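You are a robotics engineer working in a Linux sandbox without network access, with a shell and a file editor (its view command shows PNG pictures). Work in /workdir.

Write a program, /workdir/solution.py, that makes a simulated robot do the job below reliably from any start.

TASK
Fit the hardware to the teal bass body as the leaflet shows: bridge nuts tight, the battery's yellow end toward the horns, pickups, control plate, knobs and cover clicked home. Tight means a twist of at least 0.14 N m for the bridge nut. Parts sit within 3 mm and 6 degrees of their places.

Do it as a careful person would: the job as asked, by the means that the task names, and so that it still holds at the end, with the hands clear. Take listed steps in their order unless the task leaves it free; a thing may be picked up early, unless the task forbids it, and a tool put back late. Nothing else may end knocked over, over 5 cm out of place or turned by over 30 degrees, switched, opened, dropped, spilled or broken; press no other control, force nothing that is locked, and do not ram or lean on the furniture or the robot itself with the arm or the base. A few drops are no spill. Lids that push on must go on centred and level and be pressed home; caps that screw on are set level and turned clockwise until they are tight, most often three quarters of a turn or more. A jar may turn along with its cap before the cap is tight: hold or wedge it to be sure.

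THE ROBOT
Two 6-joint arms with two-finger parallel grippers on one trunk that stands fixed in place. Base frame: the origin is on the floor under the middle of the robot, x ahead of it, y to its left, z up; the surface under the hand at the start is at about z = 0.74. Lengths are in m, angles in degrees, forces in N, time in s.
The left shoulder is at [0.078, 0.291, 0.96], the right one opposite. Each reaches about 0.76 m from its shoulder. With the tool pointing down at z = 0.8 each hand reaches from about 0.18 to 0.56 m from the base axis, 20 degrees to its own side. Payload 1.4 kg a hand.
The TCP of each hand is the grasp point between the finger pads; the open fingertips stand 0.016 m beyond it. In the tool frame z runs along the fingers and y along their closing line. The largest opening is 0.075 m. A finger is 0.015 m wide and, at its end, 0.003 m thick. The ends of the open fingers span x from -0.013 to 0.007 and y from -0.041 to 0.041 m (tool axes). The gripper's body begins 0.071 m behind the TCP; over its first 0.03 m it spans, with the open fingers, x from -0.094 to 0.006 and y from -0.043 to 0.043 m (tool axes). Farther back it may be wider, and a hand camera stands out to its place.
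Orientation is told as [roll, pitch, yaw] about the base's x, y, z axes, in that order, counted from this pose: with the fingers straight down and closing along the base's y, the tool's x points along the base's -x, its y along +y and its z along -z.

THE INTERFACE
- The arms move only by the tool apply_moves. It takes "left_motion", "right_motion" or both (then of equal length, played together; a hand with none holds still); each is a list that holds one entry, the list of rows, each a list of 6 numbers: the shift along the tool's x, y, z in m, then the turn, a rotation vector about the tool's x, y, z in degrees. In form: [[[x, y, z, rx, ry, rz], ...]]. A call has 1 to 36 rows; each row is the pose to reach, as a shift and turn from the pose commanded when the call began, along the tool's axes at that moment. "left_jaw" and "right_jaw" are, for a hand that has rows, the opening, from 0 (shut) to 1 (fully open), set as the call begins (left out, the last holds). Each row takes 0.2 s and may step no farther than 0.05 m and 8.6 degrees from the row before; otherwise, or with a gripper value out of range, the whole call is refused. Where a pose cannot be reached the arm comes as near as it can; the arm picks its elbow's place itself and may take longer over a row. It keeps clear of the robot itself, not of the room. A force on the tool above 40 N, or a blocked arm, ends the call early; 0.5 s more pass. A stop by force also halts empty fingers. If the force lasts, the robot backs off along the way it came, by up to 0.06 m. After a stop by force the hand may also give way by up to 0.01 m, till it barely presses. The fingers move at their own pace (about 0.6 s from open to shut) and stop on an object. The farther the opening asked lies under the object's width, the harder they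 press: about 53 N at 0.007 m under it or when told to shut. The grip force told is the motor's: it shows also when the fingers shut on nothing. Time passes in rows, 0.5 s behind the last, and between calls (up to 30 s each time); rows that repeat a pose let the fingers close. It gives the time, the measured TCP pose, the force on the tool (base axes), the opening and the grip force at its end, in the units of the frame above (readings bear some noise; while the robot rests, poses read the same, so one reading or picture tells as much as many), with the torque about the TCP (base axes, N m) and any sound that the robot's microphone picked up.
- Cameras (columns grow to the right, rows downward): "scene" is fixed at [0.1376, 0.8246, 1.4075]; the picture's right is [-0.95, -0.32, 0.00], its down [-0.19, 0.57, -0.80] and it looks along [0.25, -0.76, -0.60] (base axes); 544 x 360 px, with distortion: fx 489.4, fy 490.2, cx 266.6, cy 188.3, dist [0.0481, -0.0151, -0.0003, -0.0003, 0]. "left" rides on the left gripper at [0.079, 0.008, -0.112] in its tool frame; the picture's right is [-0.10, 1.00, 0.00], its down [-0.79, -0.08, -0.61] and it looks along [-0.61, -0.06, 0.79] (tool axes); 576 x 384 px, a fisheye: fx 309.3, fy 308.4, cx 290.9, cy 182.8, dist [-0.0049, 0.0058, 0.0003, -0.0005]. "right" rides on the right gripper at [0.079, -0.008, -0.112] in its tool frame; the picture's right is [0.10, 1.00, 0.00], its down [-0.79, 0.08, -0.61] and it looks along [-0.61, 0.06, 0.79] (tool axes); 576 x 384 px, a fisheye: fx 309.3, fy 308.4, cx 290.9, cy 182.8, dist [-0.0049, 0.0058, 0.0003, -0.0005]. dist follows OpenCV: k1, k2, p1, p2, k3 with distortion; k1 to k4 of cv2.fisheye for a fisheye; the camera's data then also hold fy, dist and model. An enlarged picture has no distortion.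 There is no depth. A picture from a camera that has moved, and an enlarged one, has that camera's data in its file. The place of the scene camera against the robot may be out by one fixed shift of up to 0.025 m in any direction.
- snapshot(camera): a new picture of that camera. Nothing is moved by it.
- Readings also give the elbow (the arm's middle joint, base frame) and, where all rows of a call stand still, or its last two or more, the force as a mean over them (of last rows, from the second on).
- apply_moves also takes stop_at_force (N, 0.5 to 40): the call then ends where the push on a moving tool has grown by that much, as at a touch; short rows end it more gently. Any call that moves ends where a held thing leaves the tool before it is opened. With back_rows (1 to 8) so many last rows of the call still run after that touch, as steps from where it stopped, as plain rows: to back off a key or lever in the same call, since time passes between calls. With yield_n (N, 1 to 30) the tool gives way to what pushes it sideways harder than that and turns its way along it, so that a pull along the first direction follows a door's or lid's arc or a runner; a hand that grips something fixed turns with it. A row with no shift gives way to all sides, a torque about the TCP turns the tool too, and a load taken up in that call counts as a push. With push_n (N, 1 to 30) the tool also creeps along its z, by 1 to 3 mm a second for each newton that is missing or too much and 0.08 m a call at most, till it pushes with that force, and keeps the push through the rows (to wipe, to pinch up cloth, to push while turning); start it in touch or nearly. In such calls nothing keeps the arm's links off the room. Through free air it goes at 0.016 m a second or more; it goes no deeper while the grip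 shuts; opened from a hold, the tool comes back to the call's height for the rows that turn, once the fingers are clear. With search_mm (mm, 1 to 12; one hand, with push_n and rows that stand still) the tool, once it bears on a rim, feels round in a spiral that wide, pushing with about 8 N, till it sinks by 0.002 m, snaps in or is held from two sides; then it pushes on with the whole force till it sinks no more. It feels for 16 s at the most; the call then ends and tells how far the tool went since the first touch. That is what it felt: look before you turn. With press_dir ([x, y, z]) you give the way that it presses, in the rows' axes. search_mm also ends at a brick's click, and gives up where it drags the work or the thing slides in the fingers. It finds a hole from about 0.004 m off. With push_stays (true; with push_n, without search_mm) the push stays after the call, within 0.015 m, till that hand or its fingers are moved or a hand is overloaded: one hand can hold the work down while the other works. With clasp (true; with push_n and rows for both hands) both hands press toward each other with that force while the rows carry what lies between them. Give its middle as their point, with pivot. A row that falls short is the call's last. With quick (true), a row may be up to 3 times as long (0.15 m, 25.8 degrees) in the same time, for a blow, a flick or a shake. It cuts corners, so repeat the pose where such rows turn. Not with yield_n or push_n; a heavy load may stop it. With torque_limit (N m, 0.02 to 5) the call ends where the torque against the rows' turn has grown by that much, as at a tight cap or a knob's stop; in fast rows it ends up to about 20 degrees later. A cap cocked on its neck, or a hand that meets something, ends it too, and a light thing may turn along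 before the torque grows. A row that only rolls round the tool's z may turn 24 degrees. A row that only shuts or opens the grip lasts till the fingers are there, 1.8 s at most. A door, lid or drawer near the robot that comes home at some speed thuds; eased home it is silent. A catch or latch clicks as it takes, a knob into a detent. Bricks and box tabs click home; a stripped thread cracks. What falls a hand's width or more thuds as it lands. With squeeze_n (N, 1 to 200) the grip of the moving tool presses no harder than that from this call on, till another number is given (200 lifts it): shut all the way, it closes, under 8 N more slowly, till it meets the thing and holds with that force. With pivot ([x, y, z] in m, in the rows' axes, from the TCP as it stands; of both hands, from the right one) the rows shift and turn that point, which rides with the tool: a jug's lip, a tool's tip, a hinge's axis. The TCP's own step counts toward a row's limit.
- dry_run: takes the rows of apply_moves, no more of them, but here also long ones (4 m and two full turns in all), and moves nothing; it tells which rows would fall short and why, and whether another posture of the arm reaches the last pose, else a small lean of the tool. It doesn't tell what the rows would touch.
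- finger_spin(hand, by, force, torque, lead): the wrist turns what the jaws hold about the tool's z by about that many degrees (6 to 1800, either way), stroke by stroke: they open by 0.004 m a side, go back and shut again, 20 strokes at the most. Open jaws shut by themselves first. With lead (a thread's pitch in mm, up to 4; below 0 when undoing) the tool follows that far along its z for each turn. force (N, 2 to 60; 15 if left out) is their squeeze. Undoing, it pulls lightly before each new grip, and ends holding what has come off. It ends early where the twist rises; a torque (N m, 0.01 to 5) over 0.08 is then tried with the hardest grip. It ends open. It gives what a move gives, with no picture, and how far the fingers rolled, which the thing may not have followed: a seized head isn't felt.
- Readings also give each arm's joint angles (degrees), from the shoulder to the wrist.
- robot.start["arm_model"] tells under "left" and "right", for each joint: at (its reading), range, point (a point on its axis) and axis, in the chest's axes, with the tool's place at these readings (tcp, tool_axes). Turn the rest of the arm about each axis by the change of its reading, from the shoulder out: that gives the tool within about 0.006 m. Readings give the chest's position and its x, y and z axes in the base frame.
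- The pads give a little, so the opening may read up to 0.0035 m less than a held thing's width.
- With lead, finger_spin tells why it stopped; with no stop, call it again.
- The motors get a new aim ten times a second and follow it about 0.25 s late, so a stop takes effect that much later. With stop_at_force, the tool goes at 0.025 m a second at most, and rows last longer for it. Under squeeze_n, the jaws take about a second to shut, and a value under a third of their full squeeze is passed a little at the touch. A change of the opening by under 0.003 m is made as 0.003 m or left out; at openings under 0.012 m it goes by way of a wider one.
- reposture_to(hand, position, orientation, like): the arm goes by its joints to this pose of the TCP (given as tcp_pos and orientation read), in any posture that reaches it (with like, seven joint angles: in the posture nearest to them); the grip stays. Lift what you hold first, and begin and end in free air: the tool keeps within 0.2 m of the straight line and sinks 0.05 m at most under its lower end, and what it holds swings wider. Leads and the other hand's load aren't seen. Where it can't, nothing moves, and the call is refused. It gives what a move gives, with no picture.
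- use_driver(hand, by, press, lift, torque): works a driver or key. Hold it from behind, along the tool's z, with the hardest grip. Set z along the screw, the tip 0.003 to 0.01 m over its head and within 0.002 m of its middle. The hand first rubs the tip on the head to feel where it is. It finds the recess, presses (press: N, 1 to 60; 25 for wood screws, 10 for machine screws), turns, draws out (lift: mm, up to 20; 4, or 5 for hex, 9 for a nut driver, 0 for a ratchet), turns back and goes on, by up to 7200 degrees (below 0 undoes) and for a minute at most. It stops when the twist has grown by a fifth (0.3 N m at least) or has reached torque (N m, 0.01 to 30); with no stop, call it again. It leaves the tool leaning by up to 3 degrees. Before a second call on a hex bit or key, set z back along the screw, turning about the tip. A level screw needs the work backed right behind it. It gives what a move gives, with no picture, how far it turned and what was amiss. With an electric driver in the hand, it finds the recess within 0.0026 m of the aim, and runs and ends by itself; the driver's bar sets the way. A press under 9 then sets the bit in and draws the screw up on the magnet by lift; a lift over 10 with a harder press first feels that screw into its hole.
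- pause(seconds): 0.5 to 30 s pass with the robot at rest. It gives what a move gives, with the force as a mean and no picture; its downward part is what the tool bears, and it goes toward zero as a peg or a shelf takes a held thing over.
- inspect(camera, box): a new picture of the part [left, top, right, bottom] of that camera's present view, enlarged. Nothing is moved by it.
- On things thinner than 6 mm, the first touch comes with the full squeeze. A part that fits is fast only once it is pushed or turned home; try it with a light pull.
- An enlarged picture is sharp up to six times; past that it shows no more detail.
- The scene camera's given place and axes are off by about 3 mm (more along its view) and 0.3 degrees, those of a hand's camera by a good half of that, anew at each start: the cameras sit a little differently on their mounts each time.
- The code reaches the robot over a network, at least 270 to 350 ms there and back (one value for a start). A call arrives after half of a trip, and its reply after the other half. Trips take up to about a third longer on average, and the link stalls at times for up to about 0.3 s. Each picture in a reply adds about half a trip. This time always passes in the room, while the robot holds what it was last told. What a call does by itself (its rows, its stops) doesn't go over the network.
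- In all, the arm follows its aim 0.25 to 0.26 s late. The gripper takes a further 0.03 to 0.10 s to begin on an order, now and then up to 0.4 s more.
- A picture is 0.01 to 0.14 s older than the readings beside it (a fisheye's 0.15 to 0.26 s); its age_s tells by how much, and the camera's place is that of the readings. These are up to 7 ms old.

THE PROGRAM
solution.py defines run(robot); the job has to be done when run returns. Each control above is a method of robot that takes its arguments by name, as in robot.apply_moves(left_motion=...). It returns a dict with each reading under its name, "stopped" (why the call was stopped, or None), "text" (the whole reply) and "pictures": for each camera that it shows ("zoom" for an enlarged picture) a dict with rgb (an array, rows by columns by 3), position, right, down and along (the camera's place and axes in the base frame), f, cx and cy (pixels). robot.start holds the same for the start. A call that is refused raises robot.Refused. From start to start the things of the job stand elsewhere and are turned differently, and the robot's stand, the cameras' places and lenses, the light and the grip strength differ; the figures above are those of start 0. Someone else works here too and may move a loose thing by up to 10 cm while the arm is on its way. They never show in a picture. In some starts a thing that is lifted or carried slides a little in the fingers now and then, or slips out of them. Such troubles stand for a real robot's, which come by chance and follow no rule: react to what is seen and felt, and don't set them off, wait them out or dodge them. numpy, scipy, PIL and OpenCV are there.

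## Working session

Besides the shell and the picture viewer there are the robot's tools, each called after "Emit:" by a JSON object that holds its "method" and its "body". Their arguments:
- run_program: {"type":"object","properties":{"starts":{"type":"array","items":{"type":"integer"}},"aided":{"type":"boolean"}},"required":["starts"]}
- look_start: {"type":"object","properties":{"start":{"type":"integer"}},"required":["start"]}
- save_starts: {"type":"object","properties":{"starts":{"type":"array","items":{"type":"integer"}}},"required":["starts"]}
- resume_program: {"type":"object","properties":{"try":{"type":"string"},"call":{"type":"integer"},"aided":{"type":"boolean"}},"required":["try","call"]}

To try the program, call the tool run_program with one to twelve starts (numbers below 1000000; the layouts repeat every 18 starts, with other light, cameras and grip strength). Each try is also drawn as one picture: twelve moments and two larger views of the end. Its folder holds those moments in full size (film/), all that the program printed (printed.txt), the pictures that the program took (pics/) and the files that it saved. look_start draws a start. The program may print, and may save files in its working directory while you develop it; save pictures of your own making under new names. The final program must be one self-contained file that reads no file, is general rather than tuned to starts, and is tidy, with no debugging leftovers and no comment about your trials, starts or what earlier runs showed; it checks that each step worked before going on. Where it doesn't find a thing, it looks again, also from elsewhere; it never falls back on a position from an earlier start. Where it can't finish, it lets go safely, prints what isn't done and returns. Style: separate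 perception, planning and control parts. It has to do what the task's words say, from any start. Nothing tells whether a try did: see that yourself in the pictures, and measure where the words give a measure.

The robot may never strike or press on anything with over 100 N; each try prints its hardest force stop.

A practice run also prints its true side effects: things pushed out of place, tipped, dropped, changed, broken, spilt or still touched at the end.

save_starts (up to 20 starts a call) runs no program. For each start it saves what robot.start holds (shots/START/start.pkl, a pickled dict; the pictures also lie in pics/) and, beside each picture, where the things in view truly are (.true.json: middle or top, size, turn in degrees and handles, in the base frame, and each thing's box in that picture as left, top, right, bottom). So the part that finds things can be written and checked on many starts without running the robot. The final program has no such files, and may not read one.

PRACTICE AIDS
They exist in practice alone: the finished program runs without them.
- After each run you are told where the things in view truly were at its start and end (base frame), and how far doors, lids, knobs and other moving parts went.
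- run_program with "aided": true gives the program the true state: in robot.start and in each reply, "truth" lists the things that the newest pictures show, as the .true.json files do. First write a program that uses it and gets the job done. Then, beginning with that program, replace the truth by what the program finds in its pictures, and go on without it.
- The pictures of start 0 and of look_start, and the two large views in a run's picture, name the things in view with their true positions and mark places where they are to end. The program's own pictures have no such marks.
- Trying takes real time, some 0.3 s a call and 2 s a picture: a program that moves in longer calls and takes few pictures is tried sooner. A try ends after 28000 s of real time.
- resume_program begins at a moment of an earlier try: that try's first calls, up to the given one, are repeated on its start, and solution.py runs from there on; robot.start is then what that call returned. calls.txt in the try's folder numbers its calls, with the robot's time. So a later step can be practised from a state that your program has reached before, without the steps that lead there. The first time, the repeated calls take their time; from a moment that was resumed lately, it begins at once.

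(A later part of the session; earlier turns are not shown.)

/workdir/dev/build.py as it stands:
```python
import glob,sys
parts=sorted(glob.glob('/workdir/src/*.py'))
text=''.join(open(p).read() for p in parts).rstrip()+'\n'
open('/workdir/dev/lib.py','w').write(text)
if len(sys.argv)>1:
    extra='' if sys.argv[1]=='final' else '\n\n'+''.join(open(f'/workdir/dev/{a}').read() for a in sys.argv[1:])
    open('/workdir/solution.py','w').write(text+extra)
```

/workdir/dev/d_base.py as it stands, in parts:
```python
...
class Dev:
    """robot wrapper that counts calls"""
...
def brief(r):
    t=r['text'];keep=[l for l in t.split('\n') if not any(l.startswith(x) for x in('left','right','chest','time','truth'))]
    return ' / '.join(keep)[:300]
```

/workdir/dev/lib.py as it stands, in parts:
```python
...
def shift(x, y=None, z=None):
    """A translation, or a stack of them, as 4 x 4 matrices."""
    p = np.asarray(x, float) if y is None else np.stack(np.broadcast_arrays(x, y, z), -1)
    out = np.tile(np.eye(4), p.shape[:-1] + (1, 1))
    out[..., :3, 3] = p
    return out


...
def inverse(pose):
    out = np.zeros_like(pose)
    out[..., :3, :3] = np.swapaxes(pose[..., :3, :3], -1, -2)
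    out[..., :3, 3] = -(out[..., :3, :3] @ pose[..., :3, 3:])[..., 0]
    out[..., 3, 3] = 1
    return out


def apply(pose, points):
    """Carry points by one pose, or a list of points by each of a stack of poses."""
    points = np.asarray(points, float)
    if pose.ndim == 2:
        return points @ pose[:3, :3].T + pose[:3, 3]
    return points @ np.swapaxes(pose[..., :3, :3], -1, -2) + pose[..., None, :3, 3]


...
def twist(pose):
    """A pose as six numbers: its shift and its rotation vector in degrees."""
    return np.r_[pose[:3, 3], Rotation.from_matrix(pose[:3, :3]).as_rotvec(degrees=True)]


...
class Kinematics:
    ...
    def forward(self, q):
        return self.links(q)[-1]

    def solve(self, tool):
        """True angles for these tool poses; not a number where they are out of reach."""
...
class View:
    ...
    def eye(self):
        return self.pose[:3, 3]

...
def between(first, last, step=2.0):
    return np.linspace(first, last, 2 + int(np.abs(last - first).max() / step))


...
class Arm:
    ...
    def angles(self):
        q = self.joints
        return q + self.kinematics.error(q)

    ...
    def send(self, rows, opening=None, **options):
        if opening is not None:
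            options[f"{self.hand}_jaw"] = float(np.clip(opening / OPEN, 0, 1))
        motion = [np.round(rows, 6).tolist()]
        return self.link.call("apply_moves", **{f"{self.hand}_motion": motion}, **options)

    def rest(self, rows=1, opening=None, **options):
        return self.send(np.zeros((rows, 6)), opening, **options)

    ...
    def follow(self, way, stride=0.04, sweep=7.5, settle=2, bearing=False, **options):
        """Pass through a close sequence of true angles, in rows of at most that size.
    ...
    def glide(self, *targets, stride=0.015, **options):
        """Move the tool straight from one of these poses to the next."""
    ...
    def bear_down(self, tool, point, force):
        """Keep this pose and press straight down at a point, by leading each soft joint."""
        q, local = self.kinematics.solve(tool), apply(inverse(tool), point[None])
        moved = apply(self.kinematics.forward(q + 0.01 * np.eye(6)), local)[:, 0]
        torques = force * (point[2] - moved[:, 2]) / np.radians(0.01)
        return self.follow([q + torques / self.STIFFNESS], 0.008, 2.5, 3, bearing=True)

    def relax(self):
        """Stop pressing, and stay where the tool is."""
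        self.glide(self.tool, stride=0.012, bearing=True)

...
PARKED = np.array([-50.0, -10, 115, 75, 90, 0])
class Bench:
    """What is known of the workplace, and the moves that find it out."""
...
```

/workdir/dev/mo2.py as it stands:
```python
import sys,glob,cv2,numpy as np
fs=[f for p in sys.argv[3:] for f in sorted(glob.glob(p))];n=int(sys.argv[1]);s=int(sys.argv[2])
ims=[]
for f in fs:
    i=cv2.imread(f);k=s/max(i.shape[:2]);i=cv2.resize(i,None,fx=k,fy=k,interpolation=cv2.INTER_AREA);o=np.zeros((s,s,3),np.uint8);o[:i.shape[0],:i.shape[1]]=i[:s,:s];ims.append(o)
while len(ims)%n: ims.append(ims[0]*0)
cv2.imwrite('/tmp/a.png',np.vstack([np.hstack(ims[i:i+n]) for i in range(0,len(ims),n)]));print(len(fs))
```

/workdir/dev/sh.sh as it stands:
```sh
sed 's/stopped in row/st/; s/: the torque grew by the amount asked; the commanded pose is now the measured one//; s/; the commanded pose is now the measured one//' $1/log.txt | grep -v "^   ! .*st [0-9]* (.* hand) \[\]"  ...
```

```bash
cd /workdir && sh dev/sh.sh runs/035_start40 | grep -n "control plate" | head; sh dev/sh.sh runs/035_start40 | sed -n '/== control plate 0/,$p' | head -70
```

```text
6:  exam pale (382 -270 760) 26 ['control plate (422 -272 755) T76 s0.61']
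21:find 1052 missing {} exams 18 [115|333] ['battery cover (609 -274 758) T0 s0.87', 'battery (501 -169 765) T0 s0.69', 'knob (560 -177 762) T0 s0.62', 'control plate (422 -272 755) T76 s0.61', 'knob (53
148:== control plate 0
149:  TROUBLE [752|1152] the control plate is not where it was
150:Trying again: the control plate is not where it was.
151:== control plate 0
152:  exam pale (417 -260 760) 113 ['control plate (425 -272 763) T55 s0.57']
153:find 124 missing {} exams 20 [764|1181] ['control plate (425 -272 763) T55 s0.57']
154:  study [773|1210] control plate (426 -266 767) T77 s0.57 n 3 sup 0.62 col 1.00 sure 9.0
166:  TROUBLE [806|1262] the control plate is not in its seat
== control plate 0
  TROUBLE [752|1152] the control plate is not where it was
Trying again: the control plate is not where it was.
== control plate 0
  exam pale (417 -260 760) 113 ['control plate (425 -272 763) T55 s0.57']
find 124 missing {} exams 20 [764|1181] ['control plate (425 -272 763) T55 s0.57']
  study [773|1210] control plate (426 -266 767) T77 s0.57 n 3 sup 0.62 col 1.00 sure 9.0
  plan [773|1211] right c4.4 w46 o57 -55>22 
  sight (-0.0 -1.9 1.8) 0.7 deg sup 0.76
  held (-0.4 -1.2 1.2 -0.8 -0.0 -0.3) 0.74 w44.9
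   aim off (-2.4 -0.4 8.1 -1.0 1.0 0.2) held (0.2 0.2 0.1 -0.4 -0.3 -0.5) 0.80 seat (0.0 0.0 -0.7) 0.71 
   aim off (0.3 0.3 5.1 -0.1 0.4 0.1) held (0.1 0.1 0.5 -0.2 -0.4 -0.0) 0.80 seat (-0.1 -0.1 -0.3) 0.68 
   aim off (-0.9 -0.5 -11.2 -0.0 2.3 -0.1) held (-0.2 -0.2 -0.0 -0.0 -0.4 -0.0) 0.80 seat (0.1 -0.0 -0.6) 0.64 
   bear 10 (1.0 0.9 2.0) 0.6 deg F (0 -2 2)
   bear 18 (1.0 0.9 2.0) 0.6 deg F (-1 -3 4)
   bear 26 (1.1 0.9 1.9) 0.6 deg F (0 -1 3)
   bear 33 (1.1 0.9 1.9) 0.6 deg F (-1 -2 3)
   ! [803|1259]  ['heard: thud, thud']
  TROUBLE [806|1262] the control plate is not in its seat
Trying again: the control plate is not in its seat.
== control plate 0
  exam pale (254 188 760) 52 []
  exam pale (467 242 800) 38 []
  exam pale (330 261 800) 36 []
find 130 missing {'control plate': 1} exams 23 [826|1318] []
  exam pale (347 -19 800) 43 []
  exam pale (476 13 800) 42 []
  exam broken (233 -449 760) 98 []
find 1288 missing {'control plate': 1} exams 26 [868|1388] []
  TROUBLE [868|1388] a control plate is not to be found
Trying again: a control plate is not to be found.
== control plate 0
  exam pale (256 189 760) 74 []
  exam pale (381 271 800) 55 []
  exam pale (368 294 760) 50 []
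find 130 missing {'control plate': 1} exams 29 [885|1429] []
  exam pale (255 192 760) 70 []
  exam pale (264 220 760) 54 []
  exam broken (208 -350 760) 36 []
find 1288 missing {'control plate': 1} exams 32 [930|1555] []
  TROUBLE [930|1555] a control plate is not to be found
Trying again: a control plate is not to be found.
== control plate 0
  exam broken (336 108 800) 55 []
  exam pale (466 133 800) 52 []
  exam pale (455 254 800) 45 []
  exam pale (315 250 800) 40 []
find 130 missing {'control plate': 1} exams 36 [952|1591] []
  exam pale (325 -24 800) 56 []
  exam pale (378 291 760) 113 []
  exam pale (404 295 760) 68 []
  exam pale (309 95 800) 64 []
  exam pale (253 185 760) 62 []
  exam pale (286 179 800) 43 []
  exam pale (325 240 800) 42 []
  exam broken (217 -436 760) 64 []
find 1288 missing {'control plate': 1} exams 44 [1004|1685] []
  TROUBLE [1004|1685] a control plate is not to be found
Trying again: a control plate is not to be found.
== control plate 0
  exam pale (258 197 760) 82 []
  exam pale (396 270 800) 59 []
  exam pale (385 294 760) 56 []
find 130 missing {'control plate': 1} exams 47 [1023|1730] []
  exam broken (388 272 800) 63 []
  exam pale (400 291 760) 47 []
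  exam pale (253 154 760) 43 []
  exam pale (375 292 760) 42 []
  exam pale (463 153 800) 39 []
  exam pale (296 -386 760) 99 []
```

```bash
cd /workdir && sed -n 788,806p runs/035_start40/calls.txt; cat > dev/d_x6.py <<'EOF'
def run(robot):
    b=Bench(Dev(robot));arm=b.arms['right'];K=arm.kinematics.ideal
    L=b.arms['left']
    L.follow(between(L.angles,PARKED))
    def dry(poses):
        rows=[twist(inverse(arm.read)@p).round(5).tolist() for p in poses]
        r=robot.dry_run(right_motion=[rows]);return r
    q=np.array([75,60,56,54,109,-102.])
    T=K.forward(q);print(T.round(3))
    up=K.solve(shift(0,0,.06)@T);print(up)
    mid=up.copy();mid[1]-=15
    r=arm.follow(np.vstack([between(arm.angles,mid),between(mid,up)]));print(brief(r),arm.joints)
    r=dry([shift(0,0,-d)@T for d in np.arange(-.05,.05,.005)]);print(r['text'])
    for ax in (X,-X,Y,-Y):
        r=dry([shift(d*ax)@T for d in np.arange(0,.08,.005)]);print(ax,r['text'])
    for j in range(6):
      for s in (1,-1):
        r=dry([K.forward(q+s*d*np.eye(6)[j]) for d in np.arange(0,20,2)]);print(j,s,r['text'])
    r=arm.glide(shift(0,0,.015)@T,bearing=True);print(brief(r),arm.joints,arm.lead)
    T=shift(0,0,.015)@T
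    p=apply(T,[0,0,.02])
    for f in (3,6):
        r=arm.bear_down(T,p,f);print(f,brief(r),arm.joints,arm.lead,r['time'])
    arm.relax()
    # a joint limit
    qq=arm.angles.copy();qq[5]=-130
    r=arm.follow(between(arm.angles,qq),bearing=True);print(r['text'],[k for k in r if not k.startswith(('left_','right_'))],arm.joints)
    r=arm.rest(3);print(brief(r),arm.joints)
    r=arm.send([[0,0,0,0,0,3]]*3);print(brief(r),arm.joints)
    r=arm.send([[0,0,0,0,0,-3]]*3);print(brief(r),arm.joints)
EOF
python3 dev/build.py d_base.py d_x6.py
```

```text
788 1802.9 s apply_moves
789 1803.2 s inspect
790 1805.0 s apply_moves
791 1806.5 s apply_moves
792 1808.0 s apply_moves
793 1810.0 s apply_moves
794 1812.1 s apply_moves
795 1812.4 s inspect
796 1815.3 s apply_moves
797 1817.3 s apply_moves
798 1818.4 s apply_moves
799 1819.4 s apply_moves
800 1820.5 s apply_moves
801 1825.0 s apply_moves
802 1827.2 s apply_moves
803 1828.8 s apply_moves
804 1829.9 s apply_moves
805 1831.4 s apply_moves
806 1831.7 s inspect
```

Emit:
{"method": "run_program", "body": {"starts": [4], "aided": true}}

```text
start 4: the program ran to its end; ended at 29 s after 28 calls; force stops 0; side effects: bb body is still touched; picture: runs/037_start4/film.png
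truly, at the start (base frame, m): bass body middle [0.399, 0.079, 0.783], turned -93.0 degrees; bass bridge middle [0.362, 0.379, 0.757], turned 32.0 degrees; string saddle middle [0.467, 0.442, 0.762], turned 88.0 degrees; string saddle middle [0.268, 0.433, 0.762], turned -118.0 degrees; string saddle middle [0.508, 0.449, 0.762], turned -116.0 degrees; string saddle middle [0.542, 0.341, 0.762], turned 147.0 degrees; bass battery middle [0.503, -0.171, 0.765], turned 99.0 degrees; wide pickup middle [0.314, -0.176, 0.768], turned 179.0 degrees; slim pickup middle [0.398, -0.201, 0.762], turned 64.0 degrees; bridge nut middle [0.571, 0.457, 0.759], turned -3.0 degrees; bridge nut middle [0.528, 0.398, 0.759], turned -132.0 degrees; control plate middle [0.43, -0.266, 0.766], turned -1.0 degrees; dome knob middle [0.56, -0.176, 0.761], turned 116.0 degrees; dome knob middle [0.533, -0.309, 0.761], turned -41.0 degrees; dome knob middle [0.237, -0.181, 0.761], turned -108.0 degrees; battery cover middle [0.61, -0.274, 0.758], turned 159.0 degrees
truly, at the end (base frame, m): bass body middle [0.399, 0.079, 0.783], turned -93.0 degrees; bass bridge middle [0.362, 0.379, 0.757], turned 32.0 degrees; string saddle middle [0.467, 0.442, 0.762], turned 88.0 degrees; string saddle middle [0.268, 0.433, 0.762], turned -118.0 degrees; string saddle middle [0.508, 0.449, 0.762], turned -116.0 degrees; string saddle middle [0.542, 0.341, 0.762], turned 147.0 degrees; bass battery middle [0.503, -0.171, 0.765], turned 99.0 degrees; wide pickup middle [0.314, -0.176, 0.768], turned 179.0 degrees; slim pickup middle [0.398, -0.201, 0.762], turned 64.0 degrees; bridge nut middle [0.571, 0.457, 0.759], turned -3.0 degrees; bridge nut middle [0.528, 0.398, 0.759], turned -132.0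 degrees; control plate middle [0.43, -0.266, 0.766], turned -1.0 degrees; dome knob middle [0.56, -0.176, 0.761], turned 116.0 degrees; dome knob middle [0.533, -0.309, 0.761], turned -41.0 degrees; dome knob middle [0.237, -0.181, 0.761], turned -108.0 degrees; battery cover middle [0.61, -0.274, 0.758], turned 159.0 degrees
8, 9, 10 (row 7: the arm would meet the robot's body; short by 0.018 m and 2.0 degrees; no clear posture reaches the last pose from here; it does with the tool turned by [1.0, 15.0, -3.0] degrees about the base axes)
1 -1 every row is in reach
2 1 right hand would fall short: row 6, 7, 8, 9, 10 (row 6: the arm would meet the robot's body; short by 0.016 m and 2.0 degrees; no clear posture reaches the last pose from here; it does with the tool turned by [-10.0, 10.0, -5.0] degrees about the base axes)
2 -1 every row is in reach
3 1 every row is in reach
3 -1 every row is in reach
4 1 every row is in reach
4 -1 right hand would fall short: row 6, 7, 8, 9, 10 (row 6: the arm would meet the robot's body; short by 0.007 m and 2.0 degrees; no clear posture reaches the last pose from here; it does with the tool turned by [1.0, 15.0, 2.0] degrees about the base axes)
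5 1 every row is in reach
5 -1 every row is in reach
 [  74.95   58.85   54.58   56.62  108.91 -102.23] [-0.13  0.64 -0.14 -0.21 -0.11  0.05]
3  [  74.82   59.96   55.17   57.23  107.19 -101.92] [ 0.12  0.65 -0.13  0.44 -0.18  0.15] 19.6
6  [  74.93   60.74   55.     58.31  106.28 -101.73] [ 0.23  1.01  0.7   0.23 -0.99  0.04] 21.6
time: 24.5
left_tcp_pos: [0.1763, 0.4393, 0.9735]
left_orientation: [-0.2, -0.4, 50.1]
left_force: [0.5, 0.0, 0.5]
left_ft_torque: [-0.03, -0.01, 0.02]
left_width: 0.0749
left_grasp_force: 0.1
left_joint angles: [-50.3, -10.6, 0.0, 115.6, 74.6, 89.8, -0.2]
left_elbow: [0.0419, 0.2779, 1.2202]
right_tcp_pos: [0.2859, 0.1993, 0.8214]
right_orientation: [2.7, 18.2, -168.8]
right_force: [-2.8, -15.6, 1.3]
right_ft_torque: [0.09, -0.05, -0.09]
right_width: 0.0749
right_grasp_force: 0.0
right_joint angles: [74.8, 61.1, 0.0, 53.7, 59.3, 107.5, -116.9]
right_elbow: [0.1261, -0.058, 1.0879]
right hand out of reach, approached as far as the arm can: row 3 (row 3: joint 6 at its end (1 is at the shoulder); short by 0.004 m and 5.0 degrees)
right joints allow a turn about the tool's z of: [10.0, 0.0]
chest position: [0.0, -0.0, 0.96]
chest axes: [[1.0, 0.0, 0.0], [0.0, 1.0, 0.0], [0.0, 0.0, 1.0]] ['stopped', 'text', 'time', 'right hand out of reach, approached as far as the arm can', "right joints allow a turn about the tool's z of", 'chest position', 'chest axes', 'truth', 'pictures'] [  74.84   61.2    53.56   59.45  107.48 -116.82]
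 [  74.82   61.04   53.76   59.24  107.4  -116.79]
 [  74.97   61.64   52.53   59.97  106.8  -114.55]
 [  74.87   61.12   53.5    59.13  107.04 -116.93]
```

```bash
cd /workdir && cut -c1-260 runs/037_start4/printed.txt | head -30
```

```text
[[ 0.93 -0.06  0.36  0.29]
 [-0.1  -0.99  0.07  0.2 ]
 [ 0.35 -0.1  -0.93  0.83]
 [ 0.    0.    0.    1.  ]]
[  75.     57.6    46.82   65.58  109.   -102.  ]
 [  75.47   57.95   47.1    64.98  109.25 -101.88]
every row is in reach
[1. 0. 0.] every row is in reach
[-1. -0. -0.] right hand would fall short: row 5, 6, 7, 8, 9, 10, 11, 12, 13, 14, 15, 16 (row 5: the arm would meet the robot's body; short by 0.006 m and 0.0 degrees; no clear posture reaches the last pose from here; it does with the tool turned by [2.0, 30.0
[0. 1. 0.] right hand would fall short: row 9, 10, 11, 12, 13, 14, 15, 16 (row 9: the arm can't take that pose from this posture; short by 0.005 m and 0.0 degrees; no clear posture reaches the last pose from here; it does with the tool turned by [14.0, -1.0, 5
[-0. -1. -0.] every row is in reach
0 1 right hand would fall short: row 2, 3, 4, 5, 6, 7, 8, 9, 10 (row 2: the arm would meet the robot's body; short by 0.004 m and 0.0 degrees; no clear posture reaches the last pose from here)
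0 -1 every row is in reach
1 1 right hand would fall short: row 7, 8, 9, 10 (row 7: the arm would meet the robot's body; short by 0.018 m and 2.0 degrees; no clear posture reaches the last pose from here; it does with the tool turned by [1.0, 15.0, -3.0] degrees about the base axes)
1 -1 every row is in reach
2 1 right hand would fall short: row 6, 7, 8, 9, 10 (row 6: the arm would meet the robot's body; short by 0.016 m and 2.0 degrees; no clear posture reaches the last pose from here; it does with the tool turned by [-10.0, 10.0, -5.0] degrees about the base axes
2 -1 every row is in reach
3 1 every row is in reach
3 -1 every row is in reach
4 1 every row is in reach
4 -1 right hand would fall short: row 6, 7, 8, 9, 10 (row 6: the arm would meet the robot's body; short by 0.007 m and 2.0 degrees; no clear posture reaches the last pose from here; it does with the tool turned by [1.0, 15.0, 2.0] degrees about the base axes)
5 1 every row is in reach
5 -1 every row is in reach
 [  74.95   58.85   54.58   56.62  108.91 -102.23] [-0.13  0.64 -0.14 -0.21 -0.11  0.05]
3  [  74.82   59.96   55.17   57.23  107.19 -101.92] [ 0.12  0.65 -0.13  0.44 -0.18  0.15] 19.6
6  [  74.93   60.74   55.     58.31  106.28 -101.73] [ 0.23  1.01  0.7   0.23 -0.99  0.04] 21.6
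time: 24.5
left_tcp_pos: [0.1763, 0.4393, 0.9735]
left_orientation: [-0.2, -0.4, 50.1]
left_force: [0.5, 0.0, 0.5]
```

```bash
cd /workdir && sh dev/sh.sh runs/035_start37 | sed -n '/== slim/,/== bridge 0/p' | cut -c1-170 | head -60; echo ------; sh dev/sh.sh runs/035_start41 | sed -n '/== slim/,/== bridge 0/p' | cut -c1-170| head -70
```

```text
== slim pickup 0
  study [171|463] slim pickup (433 -486 762) T90 s0.80 n 3 sup 0.76 col 1.00 sure 2.8
  plan [171|468] right c13.6 w32 o43 31>-60 rest (421 -109 837)
  sight (0.1 1.4 0.6) 0.5 deg sup 0.82
  held (0.4 0.9 1.2 -0.0 1.0 0.1) 0.70 w31.2
  held (-0.4 -0.9 -1.1 -0.0 0.3 -0.0) 0.51 w31.2
  plan [187|487] right c6.5 w20 o31 60>-30 
  TROUBLE [190|493] the slim pickup does not lie as it did
Trying again: the slim pickup does not lie as it did.
   ! [194|495]  ['heard: thud']
== slim pickup 0
  TROUBLE [205|513] the slim pickup is not where it was
Trying again: the slim pickup is not where it was.
== slim pickup 0
  exam pale (360 -94 760) 241 []
  exam broken (417 -87 800) 167 ['slim pickup (417 -58 802) T89 s0.70']
find 131 missing {} exams 23 [217|578] ['slim pickup (417 -58 802) T89 s0.70']
  study [223|586] slim pickup (417 -57 802) T89 s0.70 n 2 sup 0.71 col 0.97 sure 1.7
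  plan [223|587] right c14.5 w32 o43 -53>38 rest (432 -114 837)
  sight (2.0 0.2 0.7) 0.6 deg sup 0.81
  held (-1.1 0.1 -0.3 0.2 0.4 -0.2) 0.60 w31.2
  held (-0.8 0.6 1.4 0.4 -1.4 0.3) 0.67 w31.2
  plan [238|603] right c7.1 w20 o31 -53>37 rest (397 -353 752)
  TROUBLE [241|608] the slim pickup does not lie as it did
Trying again: the slim pickup does not lie as it did.
   ! [246|612]  ['heard: thud']
== slim pickup 0
  study [255|621] slim pickup (432 -128 808) T179 s0.70 n 2 sup 0.75 col 0.98 sure 1.6
  plan [255|623] right c13.1 w20 o31 -60>30 rest (408 -402 797)
  sight (2.7 -0.1 0.7) 0.8 deg sup 0.63
  held (1.6 0.0 -0.5 0.0 1.2 -0.0) 0.59 w19.1
  held (-1.0 0.1 0.1 -0.0 -0.2 0.1) 0.76 w19.1
  plan [273|641] right c6.5 w20 o31 60>-30 
  sight (2.5 -0.1 0.9) 0.4 deg sup 0.50
  held (0.3 2.0 -0.1 0.5 0.2 0.9) 0.53 w19.1
   aim off (-3.4 -4.6 11.7 -0.5 0.7 -0.4) held (0.7 -1.5 1.0 0.8 -0.2 0.2) 0.78 seat (0.6 0.7 0.4) 0.77 
   aim off (1.1 0.6 3.9 -0.4 -0.1 0.1) held (0.3 -0.2 0.0 0.2 -0.1 -0.1) 0.77 seat (0.1 1.4 0.4) 0.79 
   aim off (-0.9 1.9 -0.1 0.4 -0.3 0.2) held (0.0 -0.1 -0.4 -0.1 0.1 -0.1) 0.75 seat (-0.6 0.3 -0.4) 0.79 
   aim off (-1.0 -0.8 -11.4 0.1 1.2 0.0) held (0.1 0.0 0.2 -0.4 0.0 -0.1) 0.74 seat (-0.4 0.6 -0.1) 0.75 
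  measure [307|670] 1.5 [([0.496, -0.15, 0.789], 0)]
   bear 10 (-0.8 -0.1 0.7) 0.3 deg F (-3 0 12)
   ! [313|675]  ['heard: snap']
   bear 18 (-1.5 -1.7 -1.6) 0.5 deg F (1 0 19)
  measure [317|678] 0.2 [([0.496, -0.15, 0.788], 0)]
CHECKPOINT slim pickup call 318 t 788.5
== bridge 0
------
== slim pickup 0
  study [189|401] slim pickup (328 -354 762) T89 s0.78 n 3 sup 0.78 col 1.00 sure 2.5
  plan [189|405] right c13.3 w32 o43 30>-56 rest (387 -1 837)
  sight (-0.8 -0.2 1.5) 0.2 deg sup 0.88
  held (-1.2 2.3 0.4 0.3 3.1 0.1) 0.68 w31.2
  held (0.1 -0.4 -0.1 -0.3 3.1 0.4) 0.59 w31.2
  plan [207|425] right c6.5 w20 o31 60>-30 
  TROUBLE [208|428] no clear way for the right arm
Trying again: no clear way for the right arm.
== slim pickup 0
  plan [216|439] right c6.5 w20 o31 60>-30 
  TROUBLE [219|441] the slim pickup does not lie as it did
Trying again: the slim pickup does not lie as it did.
== slim pickup 0
  TROUBLE [234|456] the slim pickup is not where it was
Trying again: the slim pickup is not where it was.
== slim pickup 0
  exam broken (403 -82 800) 110 ['slim pickup (401 -88 808) T179 s0.73']
find 133 missing {} exams 28 [248|480] ['slim pickup (401 -88 808) T179 s0.73']
  study [255|490] slim pickup (401 -89 808) T179 s0.73 n 2 sup 0.76 col 0.99 sure 1.2
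  plan [255|492] right c13.0 w20 o31 -53>38 rest (349 -369 797)
  sight (-0.6 -2.1 -0.7) 0.3 deg sup 0.73
  held (-1.2 0.7 -1.1 0.5 0.5 0.5) 0.59 w19.2
  held (-1.0 -0.3 1.5 -0.5 -1.8 -0.1) 0.76 w19.2
  plan [271|511] right c6.5 w20 o31 60>-30 
  sight (-0.8 3.5 1.8) 0.9 deg sup 0.62
  held (-0.3 1.6 -0.3 0.3 0.0 0.7) 0.66 w19.2
   aim off (-3.9 -3.3 7.2 -1.0 2.9 -0.2) held (0.1 0.6 0.1 0.3 1.5 -0.1) 0.57 seat (-0.5 0.5 0.2) 0.81 
   aim off (-1.9 0.8 2.9 -0.3 0.7 0.0) held (-0.1 -0.4 -0.1 0.3 0.5 -0.1) 0.55 seat (0.5 -0.9 -0.0) 0.82 
   aim off (0.8 -0.4 -10.6 0.5 -2.0 0.1) held (1.7 0.1 2.0 -0.5 -2.3 0.2) 0.74 seat (-1.6 -0.1 -0.9) 0.77 
  measure [298|536] 1.2 [([0.467, -0.046, 0.789], 0)]
   bear 10 (-0.8 -1.3 -1.2) 0.3 deg F (0 1 10)
   ! [306|543]  ['heard: snap']
   bear 18 (-1.4 -1.9 -4.0) 0.7 deg F (0 1 17)
  measure [310|548] 0.4 [([0.467, -0.046, 0.788], 0)]
CHECKPOINT slim pickup call 311 t 731.0
== bridge 0
```

```bash
cd /workdir && ls runs/035_start37 | grep "^o_0[2-4]" | head -30 | tr '\n' ' '; echo; ls runs/035_start41 | grep "^o_0[2-4]" | head -30| tr '\n' ' '; python3 dev/mo2.py 4 400 runs/035_start37/o_0*trouble.png runs/035_start41/o_0*trouble.png
```

```text
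o_020_ex.png o_021_ex.png o_022_study.png o_023_sight.png o_024_held.png o_025_aim.png o_026_aim.png o_027_aim.png o_028_aim.png o_029_meas.png o_030_study.png o_031_sight.png o_032_held.png o_033_held.png o_034_trouble.png o_035_trouble.png o_036_ex.png o_037_ex.png o_038_study.png o_039_sight.png o_040_held.png o_041_held.png o_042_trouble.png o_043_study.png o_044_sight.png o_045_held.png o_046_held.png o_047_sight.png o_048_held.png o_049_aim.png 
o_020_ex.png o_021_ex.png o_022_ex.png o_023_ex.png o_024_ex.png o_025_ex.png o_026_ex.png o_027_ex.png o_028_study.png o_029_sight.png o_030_held.png o_031_aim.png o_032_aim.png o_033_aim.png o_034_meas.png o_035_study.png o_036_sight.png o_037_held.png o_038_held.png o_039_trouble.png o_040_trouble.png o_041_trouble.png o_042_ex.png o_043_study.png o_044_sight.png o_045_held.png o_046_held.png o_047_sight.png o_048_held.png o_049_aim.png 6
```

View /tmp/a.png

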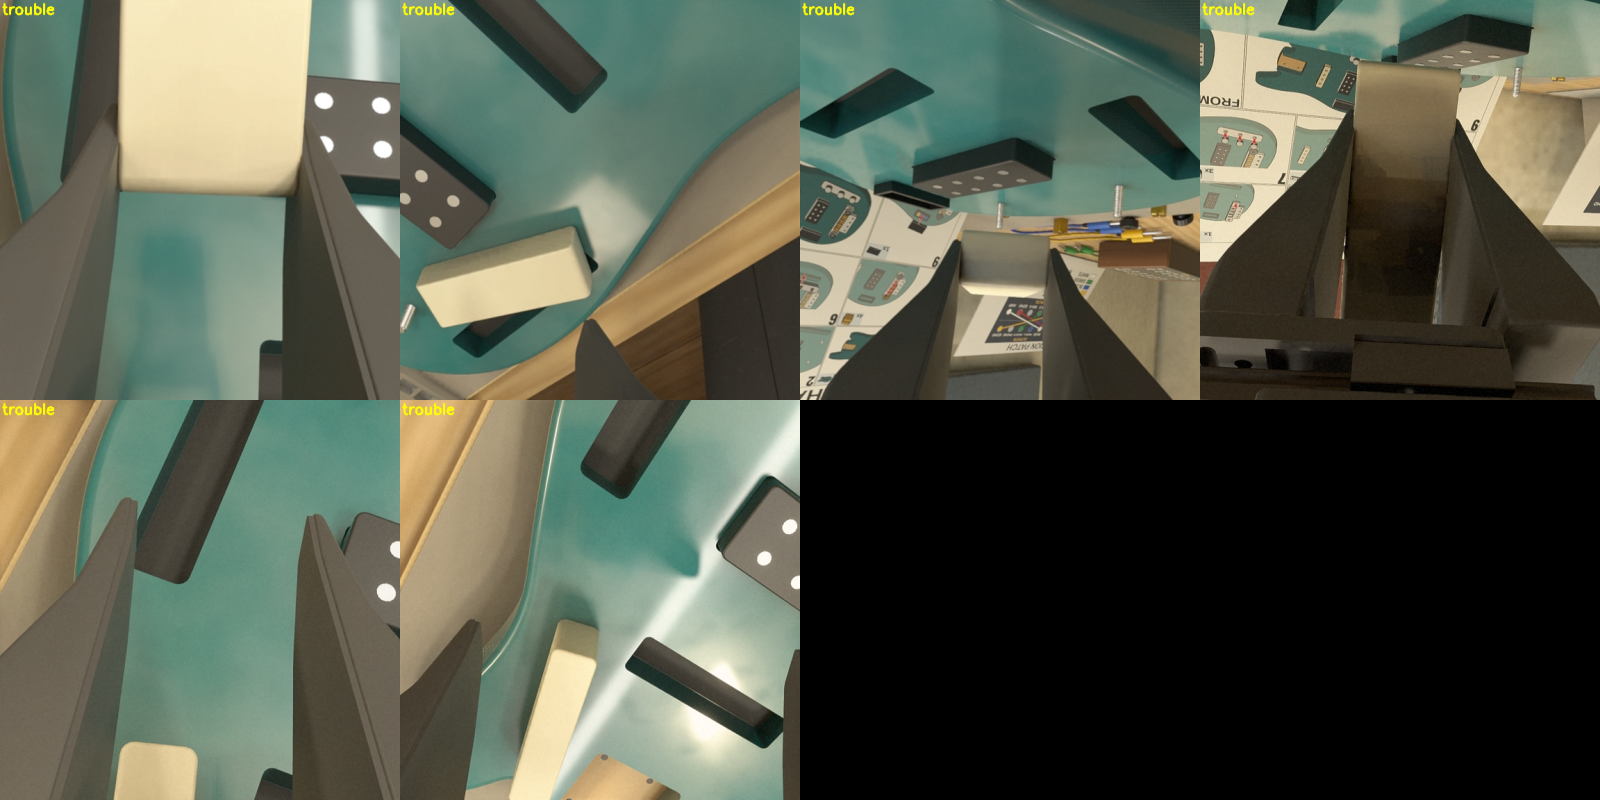

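```bash
cd /workdir && sh dev/sh.sh runs/035_start37 | sed -n '/== battery cover/,$p' | cut -c1-150 | head -75; for s in 38 39; do sh dev/sh.sh runs/035_start$s | sed -n '/== battery cover/,$p' | cut -c1-150 | head -30; done
```

```text
== battery cover 0
  study [1139|1915] battery cover (625 -473 758) T0 s0.80 n 3 sup 0.67 col 1.00 sure 9.0
  plan [1139|1916] right c6.2 w63 o74 -30>-30 
  sight (1.3 -0.3 0.2) 0.5 deg sup 0.87
  held (-0.4 0.2 -0.5 0.0 0.3 0.0) 0.84 w62.0
   aim off (-0.9 1.3 11.7 -0.0 -0.6 0.1) held (-0.2 0.2 0.6 -0.0 -0.4 -0.1) 0.71 seat (-0.0 -0.0 1.0) 0.55 
   aim off (-0.4 -0.0 -0.4 0.2 -0.5 0.0) held (0.7 -0.8 0.9 -0.1 -0.5 -0.0) 0.49 seat (0.1 0.2 0.6) 0.71 
   aim off (-1.1 -0.1 0.0 0.1 0.6 -0.4) held (-0.3 0.5 -0.7 -0.2 0.0 0.0) 0.52 seat (-0.8 1.2 -1.6) 0.72 
   aim off (-0.1 0.9 -7.8 0.2 -6.0 0.7) held (2.3 0.0 1.0 -0.3 -6.0 -0.2) 0.68 seat (-0.5 0.7 -1.2) 0.76 
  TROUBLE [1168|1945] a pose is out of reach
Trying again: a pose is out of reach.
== battery cover 0
  exam pale (464 -25 800) 50 []
  exam pale (493 88 760) 31 []
find 108 missing {'battery cover': 1} exams 25 [1190|1973] []
  exam pale (583 -284 800) 51 []
  exam pale (379 -211 760) 135 []
  exam broken (368 -139 760) 129 []
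  exam broken (453 -226 800) 40 []
  exam broken (407 -162 800) 39 []
  exam pale (435 -281 760) 38 []
  exam broken (523 -198 800) 36 []
  exam pale (461 -108 800) 35 []
  exam pale (555 -87 800) 29 []
  exam broken (612 -32 800) 24 []
  exam pale (544 51 800) 47 []
  exam pale (382 45 760) 119 []
  exam pale (514 56 800) 47 []
  exam broken (616 298 760) 48 []
  exam broken (773 318 760) 48 []
find 1119 missing {'battery cover': 1} exams 40 [1252|2096] []
  TROUBLE [1252|2096] a battery cover is not to be found
Trying again: a battery cover is not to be found.
== battery cover 0
find 108 missing {'battery cover': 1} exams 40 [1266|2110] []
  exam broken (563 -166 800) 55 []
  exam pale (421 -171 800) 49 []
  exam pale (355 -10 760) 112 []
  exam pale (375 -145 760) 55 []
  exam pale (356 -93 760) 49 []
  exam pale (555 -293 760) 27 []
  exam broken (577 18 800) 57 []
  exam pale (358 9 760) 50 []
  exam broken (773 314 760) 45 []
  exam broken (590 -602 760) 96 []
  exam pale (564 371 760) 29 []
find 1119 missing {'battery cover': 1} exams 51 [1321|2200] []
  TROUBLE [1321|2200] a battery cover is not to be found
Trying again: a battery cover is not to be found.
== battery cover 0
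  exam pale (568 -168 800) 52 []
  exam broken (547 -22 800) 71 []
  exam pale (559 -21 800) 46 []
  exam broken (434 -126 800) 39 []
  exam pale (591 -96 800) 24 ['battery cover (596 -50 798) T178 s0.49']
find 108 missing {} exams 56 [1351|2239] ['battery cover (596 -50 798) T178 s0.49']
  study [1361|2254] battery cover (595 -50 805) T16 s0.49 n 3 sup 0.62 col 0.94 sure 9.0
  plan [1361|2256] right c12.6 w63 o74 -37>-49 rest (427 -215 792)
  sight (-0.2 2.0 0.2) 0.8 deg sup 0.45
  held (-0.9 0.2 0.9 0.1 -0.3 0.1) 0.75 w62.0
  held (0.1 0.4 0.1 0.0 0.1 0.1) 0.76 w62.0
  plan [1376|2273] right c5.9 w63 o74 -30>-30 
  sight (1.3 -0.8 -0.4) 0.3 deg sup 0.81
  held (-0.4 0.5 -1.0 0.1 -0.0 0.0) 0.80 w62.0
   aim off (3.4 -4.1 10.5 0.3 -0.3 0.1) held (0.3 -0.2 0.4 -0.1 -0.4 -0.0) 0.71 seat (-0.0 -0.0 0.2) 0.59 
   aim off (-2.2 0.4 -0.1 -0.1 0.3 0.1) held (-0.0 -0.3 -0.1 -0.1 -0.1 0.1) 0.53 seat (0.5 -0.3 0.9) 0.62 
   aim off (0.2 1.2 -0.7 -0.1 -0.6 0.2) held (0.1 -0.1 -0.1 0.0 -0.2 0.0) 0.51 seat (0.2 -1.6 -1.1) 0.71 
   aim off (0.9 1.4 -0.4 -0.0 -0.1 0.2) held (-0.2 0.4 0.5 0.1 0.1 0.2) 0.52 seat (-0.0 -0.0 -1.2) 0.71 
   aim off (-1.0 -0.4 0.1 0.2 0.6 -0.1) held (-0.3 -0.3 0.6 0.1 -0.0 0.1) 0.50 seat (-0.1 1.0 -1.0) 0.72 
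   aim off (2.0 0.6 -0.5 0.0 -0.1 0.2) held (0.0 -0.2 0.1 0.1 -0.2 -0.0) 0.51 seat (-0.7 1.0 -1.1) 0.73 
   aim off (0.3 0.7 -7.7 -0.1 -5.2 0.1) held (1.7 0.5 1.8 -0.0 -5.9 -0.1) 0.71 seat (-0.4 0.7 -0.6) 0.79 
  TROUBLE [1422|2319] a pose is out of reach
  held (-3.2 0.3 -1.2 0.2 6.5 -0.1) 0.77 w62.0
Trying again: a pose is out of reach.
== battery cover 0
== battery cover 0
  study [1378|2103] battery cover (556 -426 753) T28 s0.79 n 3 sup 0.80 col 1.00 sure 9.0
  plan [1378|2106] right c6.1 w32 o42 -19>-23 
  sight (0.9 0.6 1.2) 0.7 deg sup 0.82
  held (0.0 -0.0 -0.6 0.0 -0.1 -1.2) 0.85 w30.8
   aim off (-1.0 -0.8 11.0 -1.1 -0.3 0.2) held (-0.5 -0.7 0.0 0.4 0.6 -0.1) 0.75 seat (-0.6 0.4 0.7) 0.67 
   aim off (-0.9 -0.4 4.0 -0.2 0.0 -0.1) held (-0.3 0.3 -0.1 0.1 -0.1 0.1) 0.78 seat (-0.4 0.5 1.0) 0.75 
   aim off (1.3 1.7 0.1 -0.0 -0.2 -0.1) held (0.1 -0.3 0.4 -0.0 0.1 0.1) 0.67 seat (-0.5 -0.6 -0.3) 0.75 
   aim off (0.6 0.3 0.2 0.1 -0.5 0.0) held (-0.2 0.2 -0.3 -0.1 0.3 0.2) 0.68 seat (-1.0 -0.1 -0.3) 0.75 
   aim off (0.9 0.5 -0.4 0.6 -0.7 -0.1) held (0.4 0.1 0.1 0.1 -0.4 -0.0) 0.62 seat (-0.8 -0.5 -0.3) 0.76 
   aim off (0.8 0.9 -0.7 0.5 0.0 -0.2) held (0.5 -0.8 0.6 -0.1 -0.5 0.2) 0.62 seat (-0.9 -0.5 -0.6) 0.75 
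   aim off (-0.1 -1.1 -6.4 -0.6 -0.3 -0.2) held (-0.5 0.9 0.1 0.2 0.0 0.1) 0.74 seat (-1.8 0.4 0.1) 0.74 
   bear 10 (-0.4 0.1 -0.5) 0.4 deg F (-2 -3 11)
   ! [1426|2162]  ['heard: snap']
   bear 18 (-1.1 -1.8 -2.7) 0.8 deg F (1 0 18)
  measure [1432|2169] -0.4 [([0.441, 0.052, 0.798], 0)]
CHECKPOINT battery cover call 1433 t 2836.8
All hardware is fitted.
== battery cover 0
  study [1035|1776] battery cover (547 -394 758) T0 s0.83 n 3 sup 0.81 col 1.00 sure 9.0
  plan [1035|1780] right c6.8 w32 o42 -15>-15 rest (379 -119 792)
  sight (1.2 2.0 0.5) 0.3 deg sup 0.83
  held (1.0 1.1 -2.0 -0.4 0.3 0.2) 0.85 w30.8
  held (-0.2 0.6 0.1 -0.3 -0.2 -0.1) 0.84 w30.8
  plan [1051|1804] left c2.0 w32 o42 15>15 
  sight (-0.9 -2.1 0.7) 1.2 deg sup 0.63
  held (-0.3 0.2 0.0 0.1 0.7 0.1) 0.85 w30.8
   aim off (1.3 -0.9 12.3 -0.7 -0.1 -0.1) held (-0.0 0.3 0.1 0.1 0.9 -0.1) 0.66 seat (-1.3 -0.1 -0.7) 0.81 
   aim off (0.1 0.7 4.0 1.0 -0.1 -0.4) held (-0.2 0.0 0.3 0.1 -0.8 0.3) 0.65 seat (-1.2 0.2 -0.5) 0.81 
   aim off (1.0 -0.7 -1.7 0.1 -0.5 0.4) held (-0.1 -0.2 0.2 0.1 0.1 -0.2) 0.67 seat (-1.6 0.6 -0.8) 0.80 
   aim off (-0.8 0.3 -1.7 -0.4 -0.1 -0.1) held (-0.9 0.2 1.1 -0.0 0.6 0.0) 0.67 seat (0.0 -0.0 -1.1) 0.80 
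   aim off (0.1 1.3 -1.7 -0.0 0.2 0.0) held (-0.5 0.0 1.4 0.0 0.2 -0.1) 0.67 seat (0.0 -0.5 -0.7) 0.81 
   aim off (-0.8 -1.6 -3.1 -2.8 0.1 0.0) held (0.6 0.6 -1.7 -0.0 2.5 0.3) 0.67 seat (0.8 -0.0 -2.6) 0.81 
   aim off (-0.7 -2.3 -2.3 1.2 0.0 0.0) held (-0.4 -0.2 1.8 0.0 -1.6 -0.1) 0.67 seat (-0.0 -0.0 -2.7) 0.79 
   aim off (-0.1 -1.0 -5.0 -1.1 0.5 0.1) held (-1.8 -0.1 2.9 0.0 0.4 -0.1) 0.67 seat (-1.5 0.5 -0.8) 0.80 
  measure [1113|1900] 3.0 [([0.541, 0.05, 0.799], 0)]
   bear 10 (0.6 -0.5 -2.1) 0.1 deg F (-2 0 8)
   ! [1121|1908]  ['heard: snap']
   bear 18 (-1.4 -0.0 -5.9) 0.7 deg F (0 -0 16)
  measure [1125|1913] -0.2 [([0.541, 0.05, 0.798], 0)]
CHECKPOINT battery cover call 1126 t 2418.6
All hardware is fitted.
```

```bash
cd /workdir && for s in 37 38 39 40 41; do echo "--- $s"; sh dev/sh.sh runs/035_start$s | sed -n '/== bridge nut/,/== saddle/p' | grep -E "plan|aim off|TROUBLE|measure" | cut -c1-130 | awk '/aim off/{n++; if(n<=6)print; next}{n=0; print}' ; done
```

```text
--- 37
  plan [375|738] left c2.0 w24 o35 7>7 
   aim off (-1.5 0.4 13.0 -0.2 0.2 -0.0) held (-0.8 -0.0 0.2 0.2 0.4 0.1) 0.64 seat (-0.6 -0.0 0.2) 0.85 
   aim off (0.4 0.9 2.8 0.1 0.0 -0.0) held (-0.1 0.3 0.3 0.1 0.0 0.0) 0.58 seat (-1.0 -0.4 0.2) 0.85 
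   aim off (-0.0 -0.1 -4.5 0.3 -0.3 0.0) held (-0.1 -0.2 -0.4 0.2 -0.2 0.1) 0.50 seat (-0.5 0.6 -0.4) 0.86 
  measure [403|762] 7.0 [([0.442, 0.01, 0.816], 0)]
  measure [492|914] 0.1 [([0.442, 0.01, 0.81], 0)]
  plan [503|928] left c3.5 w24 o35 -33>22 
   aim off (-2.6 -1.0 13.8 0.1 0.3 0.0) held (0.0 -0.3 -0.4 0.3 -0.3 0.1) 0.80 seat (0.3 0.5 -0.2) 0.54 
   aim off (-0.8 -1.6 3.9 0.2 0.3 0.0) held (-0.0 0.1 0.4 0.0 -0.1 0.0) 0.71 seat (-0.0 -0.0 -0.4) 0.55 
   aim off (0.7 0.2 -2.0 -0.2 0.5 0.0) held (-0.2 -0.4 0.2 0.1 0.1 -0.0) 0.74 seat (-1.7 -1.0 -1.8) 0.65 
  measure [531|957] 9.8 [([0.551, 0.01, 0.816], 0)]
  measure [692|1251] 0.4 [([0.55, 0.01, 0.81], 0)]
--- 38
  plan [336|619] left c9.5 w24 o35 19>-15 rest (382 283 764)
  TROUBLE [339|623] the bridge nut does not lie as it did
  plan [357|648] left c12.5 w24 o54 26>-7 rest (382 283 764)
  plan [373|664] left c3.2 w24 o35 -45>45 
   aim off (0.8 0.2 6.5 1.3 -0.8 -0.0) held (-1.1 1.2 1.2 -0.1 -0.6 0.1) 0.72 seat (-0.7 0.9 1.3) 0.90 
   aim off (-0.1 -0.6 4.7 -0.7 -0.2 0.0) held (0.5 -0.1 -0.4 0.1 0.6 0.1) 0.72 seat (0.2 1.7 1.3) 0.90 
   aim off (1.0 0.0 -0.7 0.2 -0.3 -0.0) held (-0.3 0.2 0.2 0.0 -0.2 0.0) 0.67 seat (0.0 -0.0 0.0) 0.90 
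   aim off (-0.2 -1.5 -4.2 0.3 -0.2 -0.0) held (-0.4 -0.2 0.1 0.1 -0.2 0.1) 0.73 seat (0.2 0.5 0.4) 0.90 
  measure [406|695] 8.4 [([0.292, 0.11, 0.816], 0)]
  measure [504|842] 0.9 [([0.292, 0.11, 0.81], 0)]
  plan [514|855] left c8.1 w24 o35 22>22 rest (321 234 764)
  plan [532|874] left c3.3 w24 o35 -45>45 
   aim off (1.1 1.0 12.9 0.5 0.2 0.0) held (-0.1 1.3 0.4 -0.0 -0.3 0.1) 0.76 seat (-0.0 0.0 -1.2) 0.44 
   aim off (-0.1 2.1 2.2 0.8 0.1 0.0) held (-0.2 0.2 0.3 -0.1 -1.1 -0.1) 0.67 seat (-0.0 -1.9 -0.4) 0.57 
   aim off (0.3 0.5 -1.0 0.5 0.1 0.0) held (0.8 -0.3 -0.5 -0.1 -0.1 0.0) 0.74 seat (0.1 -1.6 -0.9) 0.53 
   aim off (0.2 1.0 -0.5 0.1 -0.6 0.0) held (-0.6 -0.2 0.8 -0.0 0.1 0.0) 0.74 seat (-0.2 -1.9 -0.5) 0.57 
   aim off (0.3 0.8 -0.6 0.9 0.1 0.0) held (0.2 0.4 0.1 -0.2 -0.2 -0.1) 0.75 seat (0.2 -1.9 -0.8) 0.53 
   aim off (0.4 0.8 -0.5 0.4 0.1 0.0) held (-0.6 -0.2 0.7 -0.1 0.7 -0.1) 0.78 seat (-0.2 -1.8 -0.6) 0.58 
  TROUBLE [717|1102] the bridge nut does not enter its seat
  plan [739|1137] left c3.3 w24 o35 -45>45 
   aim off (-0.3 4.0 11.6 1.2 -0.3 0.0) held (-0.1 1.4 0.1 -0.0 -1.0 0.0) 0.73 seat (-0.6 -1.6 -1.0) 0.54 
   aim off (-0.2 0.3 4.0 -0.8 0.6 -0.0) held (-0.1 -0.0 -0.2 -0.1 1.1 -0.1) 0.74 seat (-0.4 -1.8 -1.1) 0.53 
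   aim off (0.1 0.8 -0.4 0.9 0.0 0.0) held (0.2 0.1 -0.6 -0.1 -0.3 -0.1) 0.76 seat (-0.4 -0.8 -1.5) 0.51 
   aim off (-0.1 1.0 0.3 0.1 -0.1 0.0) held (-0.2 0.0 0.4 -0.1 0.5 -0.1) 0.77 seat (0.3 -0.7 -1.5) 0.51 
   aim off (0.2 0.7 -0.5 0.6 0.3 0.0) held (0.2 0.1 -0.2 -0.1 0.0 -0.1) 0.77 seat (-0.7 -0.7 -0.9) 0.56 
   aim off (0.1 1.0 0.2 0.6 -0.3 0.0) held (-0.3 -0.4 0.4 -0.1 0.4 -0.0) 0.80 seat (-0.4 -1.1 -1.4) 0.51 
  measure [877|1359] 7.6 [([0.399, 0.112, 0.816], 0)]
  measure [980|1595] 1.0 [([0.399, 0.112, 0.81], 0)]
--- 39
  plan [295|645] left c1.7 w24 o35 7>7 
   aim off (-0.1 -1.6 9.1 0.7 -0.5 -0.0) held (0.2 0.3 0.1 -0.1 -0.1 0.0) 0.73 seat (-0.8 0.7 -0.1) 0.86 
   aim off (-0.8 -0.1 4.5 -3.5 2.3 0.0) held (-1.1 -0.1 0.4 -0.1 3.9 -0.0) 0.73 seat (0.1 1.1 -0.4) 0.85 
   aim off (-0.2 -0.4 -4.4 -2.0 1.3 0.0) held (-0.4 -0.3 -0.3 -0.0 2.2 -0.0) 0.61 seat (-0.4 0.7 -0.4) 0.87 
  measure [325|673] 6.9 [([0.392, 0.11, 0.816], 0)]
  measure [425|832] 1.0 [([0.392, 0.11, 0.81], 0)]
  plan [432|839] left c1.8 w24 o35 7>7 
   aim off (-0.1 -2.5 13.5 3.1 0.2 0.0) held (0.6 -0.9 -0.4 -0.4 -3.2 -0.0) 0.72 seat (-1.1 -0.3 0.5) 0.64 
   aim off (-2.3 -0.4 2.8 0.0 0.3 -0.0) held (-0.4 0.6 1.2 -0.1 0.1 -0.0) 0.67 seat (-0.0 0.7 0.2) 0.59 
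   aim off (1.1 -0.0 -4.5 0.6 -0.4 0.0) held (0.3 0.3 -0.3 0.1 -0.3 -0.0) 0.59 seat (-0.7 1.6 -0.3) 0.61 
  measure [459|865] 6.8 [([0.5, 0.11, 0.816], 0)]
  measure [560|1032] 0.7 [([0.5, 0.11, 0.81], 0)]
--- 40
  plan [321|572] left c1.8 w24 o35 -9>-7 
   aim off (0.2 1.6 12.5 -0.0 -0.1 0.0) held (0.4 -0.1 0.2 0.0 -0.0 0.0) 0.73 seat (2.0 -0.7 0.5) 0.81 
   aim off (0.2 -0.8 3.8 -0.3 -0.0 0.0) held (0.4 -0.1 0.1 0.0 0.1 0.0) 0.73 seat (1.6 -0.1 0.6) 0.88 
   aim off (-0.4 -0.1 -3.9 0.7 1.8 0.0) held (-0.3 0.2 -0.4 -0.0 1.5 0.0) 0.77 seat (1.1 -0.4 0.6) 0.91 
  measure [351|599] 6.0 [([0.354, 0.215, 0.816], 0)]
  measure [441|744] 1.1 [([0.354, 0.215, 0.81], 0)]
  plan [453|756] left c2.2 w24 o35 9>7 
   aim off (-0.3 4.6 13.0 -0.5 0.0 -0.0) held (-0.7 1.1 0.1 -0.0 0.7 0.0) 0.65 seat (-0.1 0.0 0.2) 0.74 
   aim off (-1.3 -0.0 2.1 0.3 -0.2 0.0) held (-0.5 -0.2 0.3 0.0 -0.2 0.0) 0.65 seat (0.5 0.5 -0.0) 0.66 
   aim off (0.2 -0.0 -3.9 1.0 -0.0 -0.0) held (-0.1 -0.2 0.4 0.1 -0.7 0.0) 0.54 seat (-0.2 1.8 -0.4) 0.66 
  measure [484|788] 7.6 [([0.462, 0.21, 0.816], 0)]
  measure [574|934] 1.5 [([0.462, 0.21, 0.81], 0)]
--- 41
  plan [358|603] left c1.7 w24 o35 -7>-7 
   aim off (-0.5 -0.9 11.4 0.1 -0.3 0.0) held (0.1 -0.3 0.0 0.1 0.0 -0.0) 0.66 seat (1.3 0.4 -0.1) 0.79 
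   aim off (0.5 0.5 3.7 0.1 -0.1 -0.0) held (0.1 0.2 0.5 -0.0 -0.2 -0.0) 0.69 seat (1.4 0.3 0.4) 0.82 
   aim off (-0.3 -0.2 -4.0 -1.6 1.7 0.0) held (-0.6 0.1 -0.3 -0.2 2.3 0.0) 0.71 seat (1.2 0.6 0.1) 0.85 
  measure [387|629] 6.0 [([0.419, 0.116, 0.816], 0)]
  measure [478|784] 0.8 [([0.419, 0.116, 0.81], 0)]
  plan [488|797] left c2.7 w24 o35 -13>7 
   aim off (-2.1 0.1 12.1 0.1 0.2 0.0) held (-0.3 0.5 0.7 -0.1 -0.1 -0.0) 0.67 seat (1.3 0.5 -0.1) 0.65 
   aim off (-1.2 0.0 -0.6 -0.2 0.1 -0.0) held (-0.1 0.4 0.7 0.1 -0.1 -0.0) 0.56 seat (1.6 0.4 0.1) 0.62 
   aim off (0.7 0.2 -4.6 0.8 0.1 0.0) held (0.3 -0.1 0.0 0.0 -0.3 0.1) 0.52 seat (0.6 1.3 -0.5) 0.62 
  measure [517|823] 7.5 [([0.527, 0.112, 0.816], 0)]
  measure [620|1003] 0.6 [([0.526, 0.112, 0.81], 0)]
```

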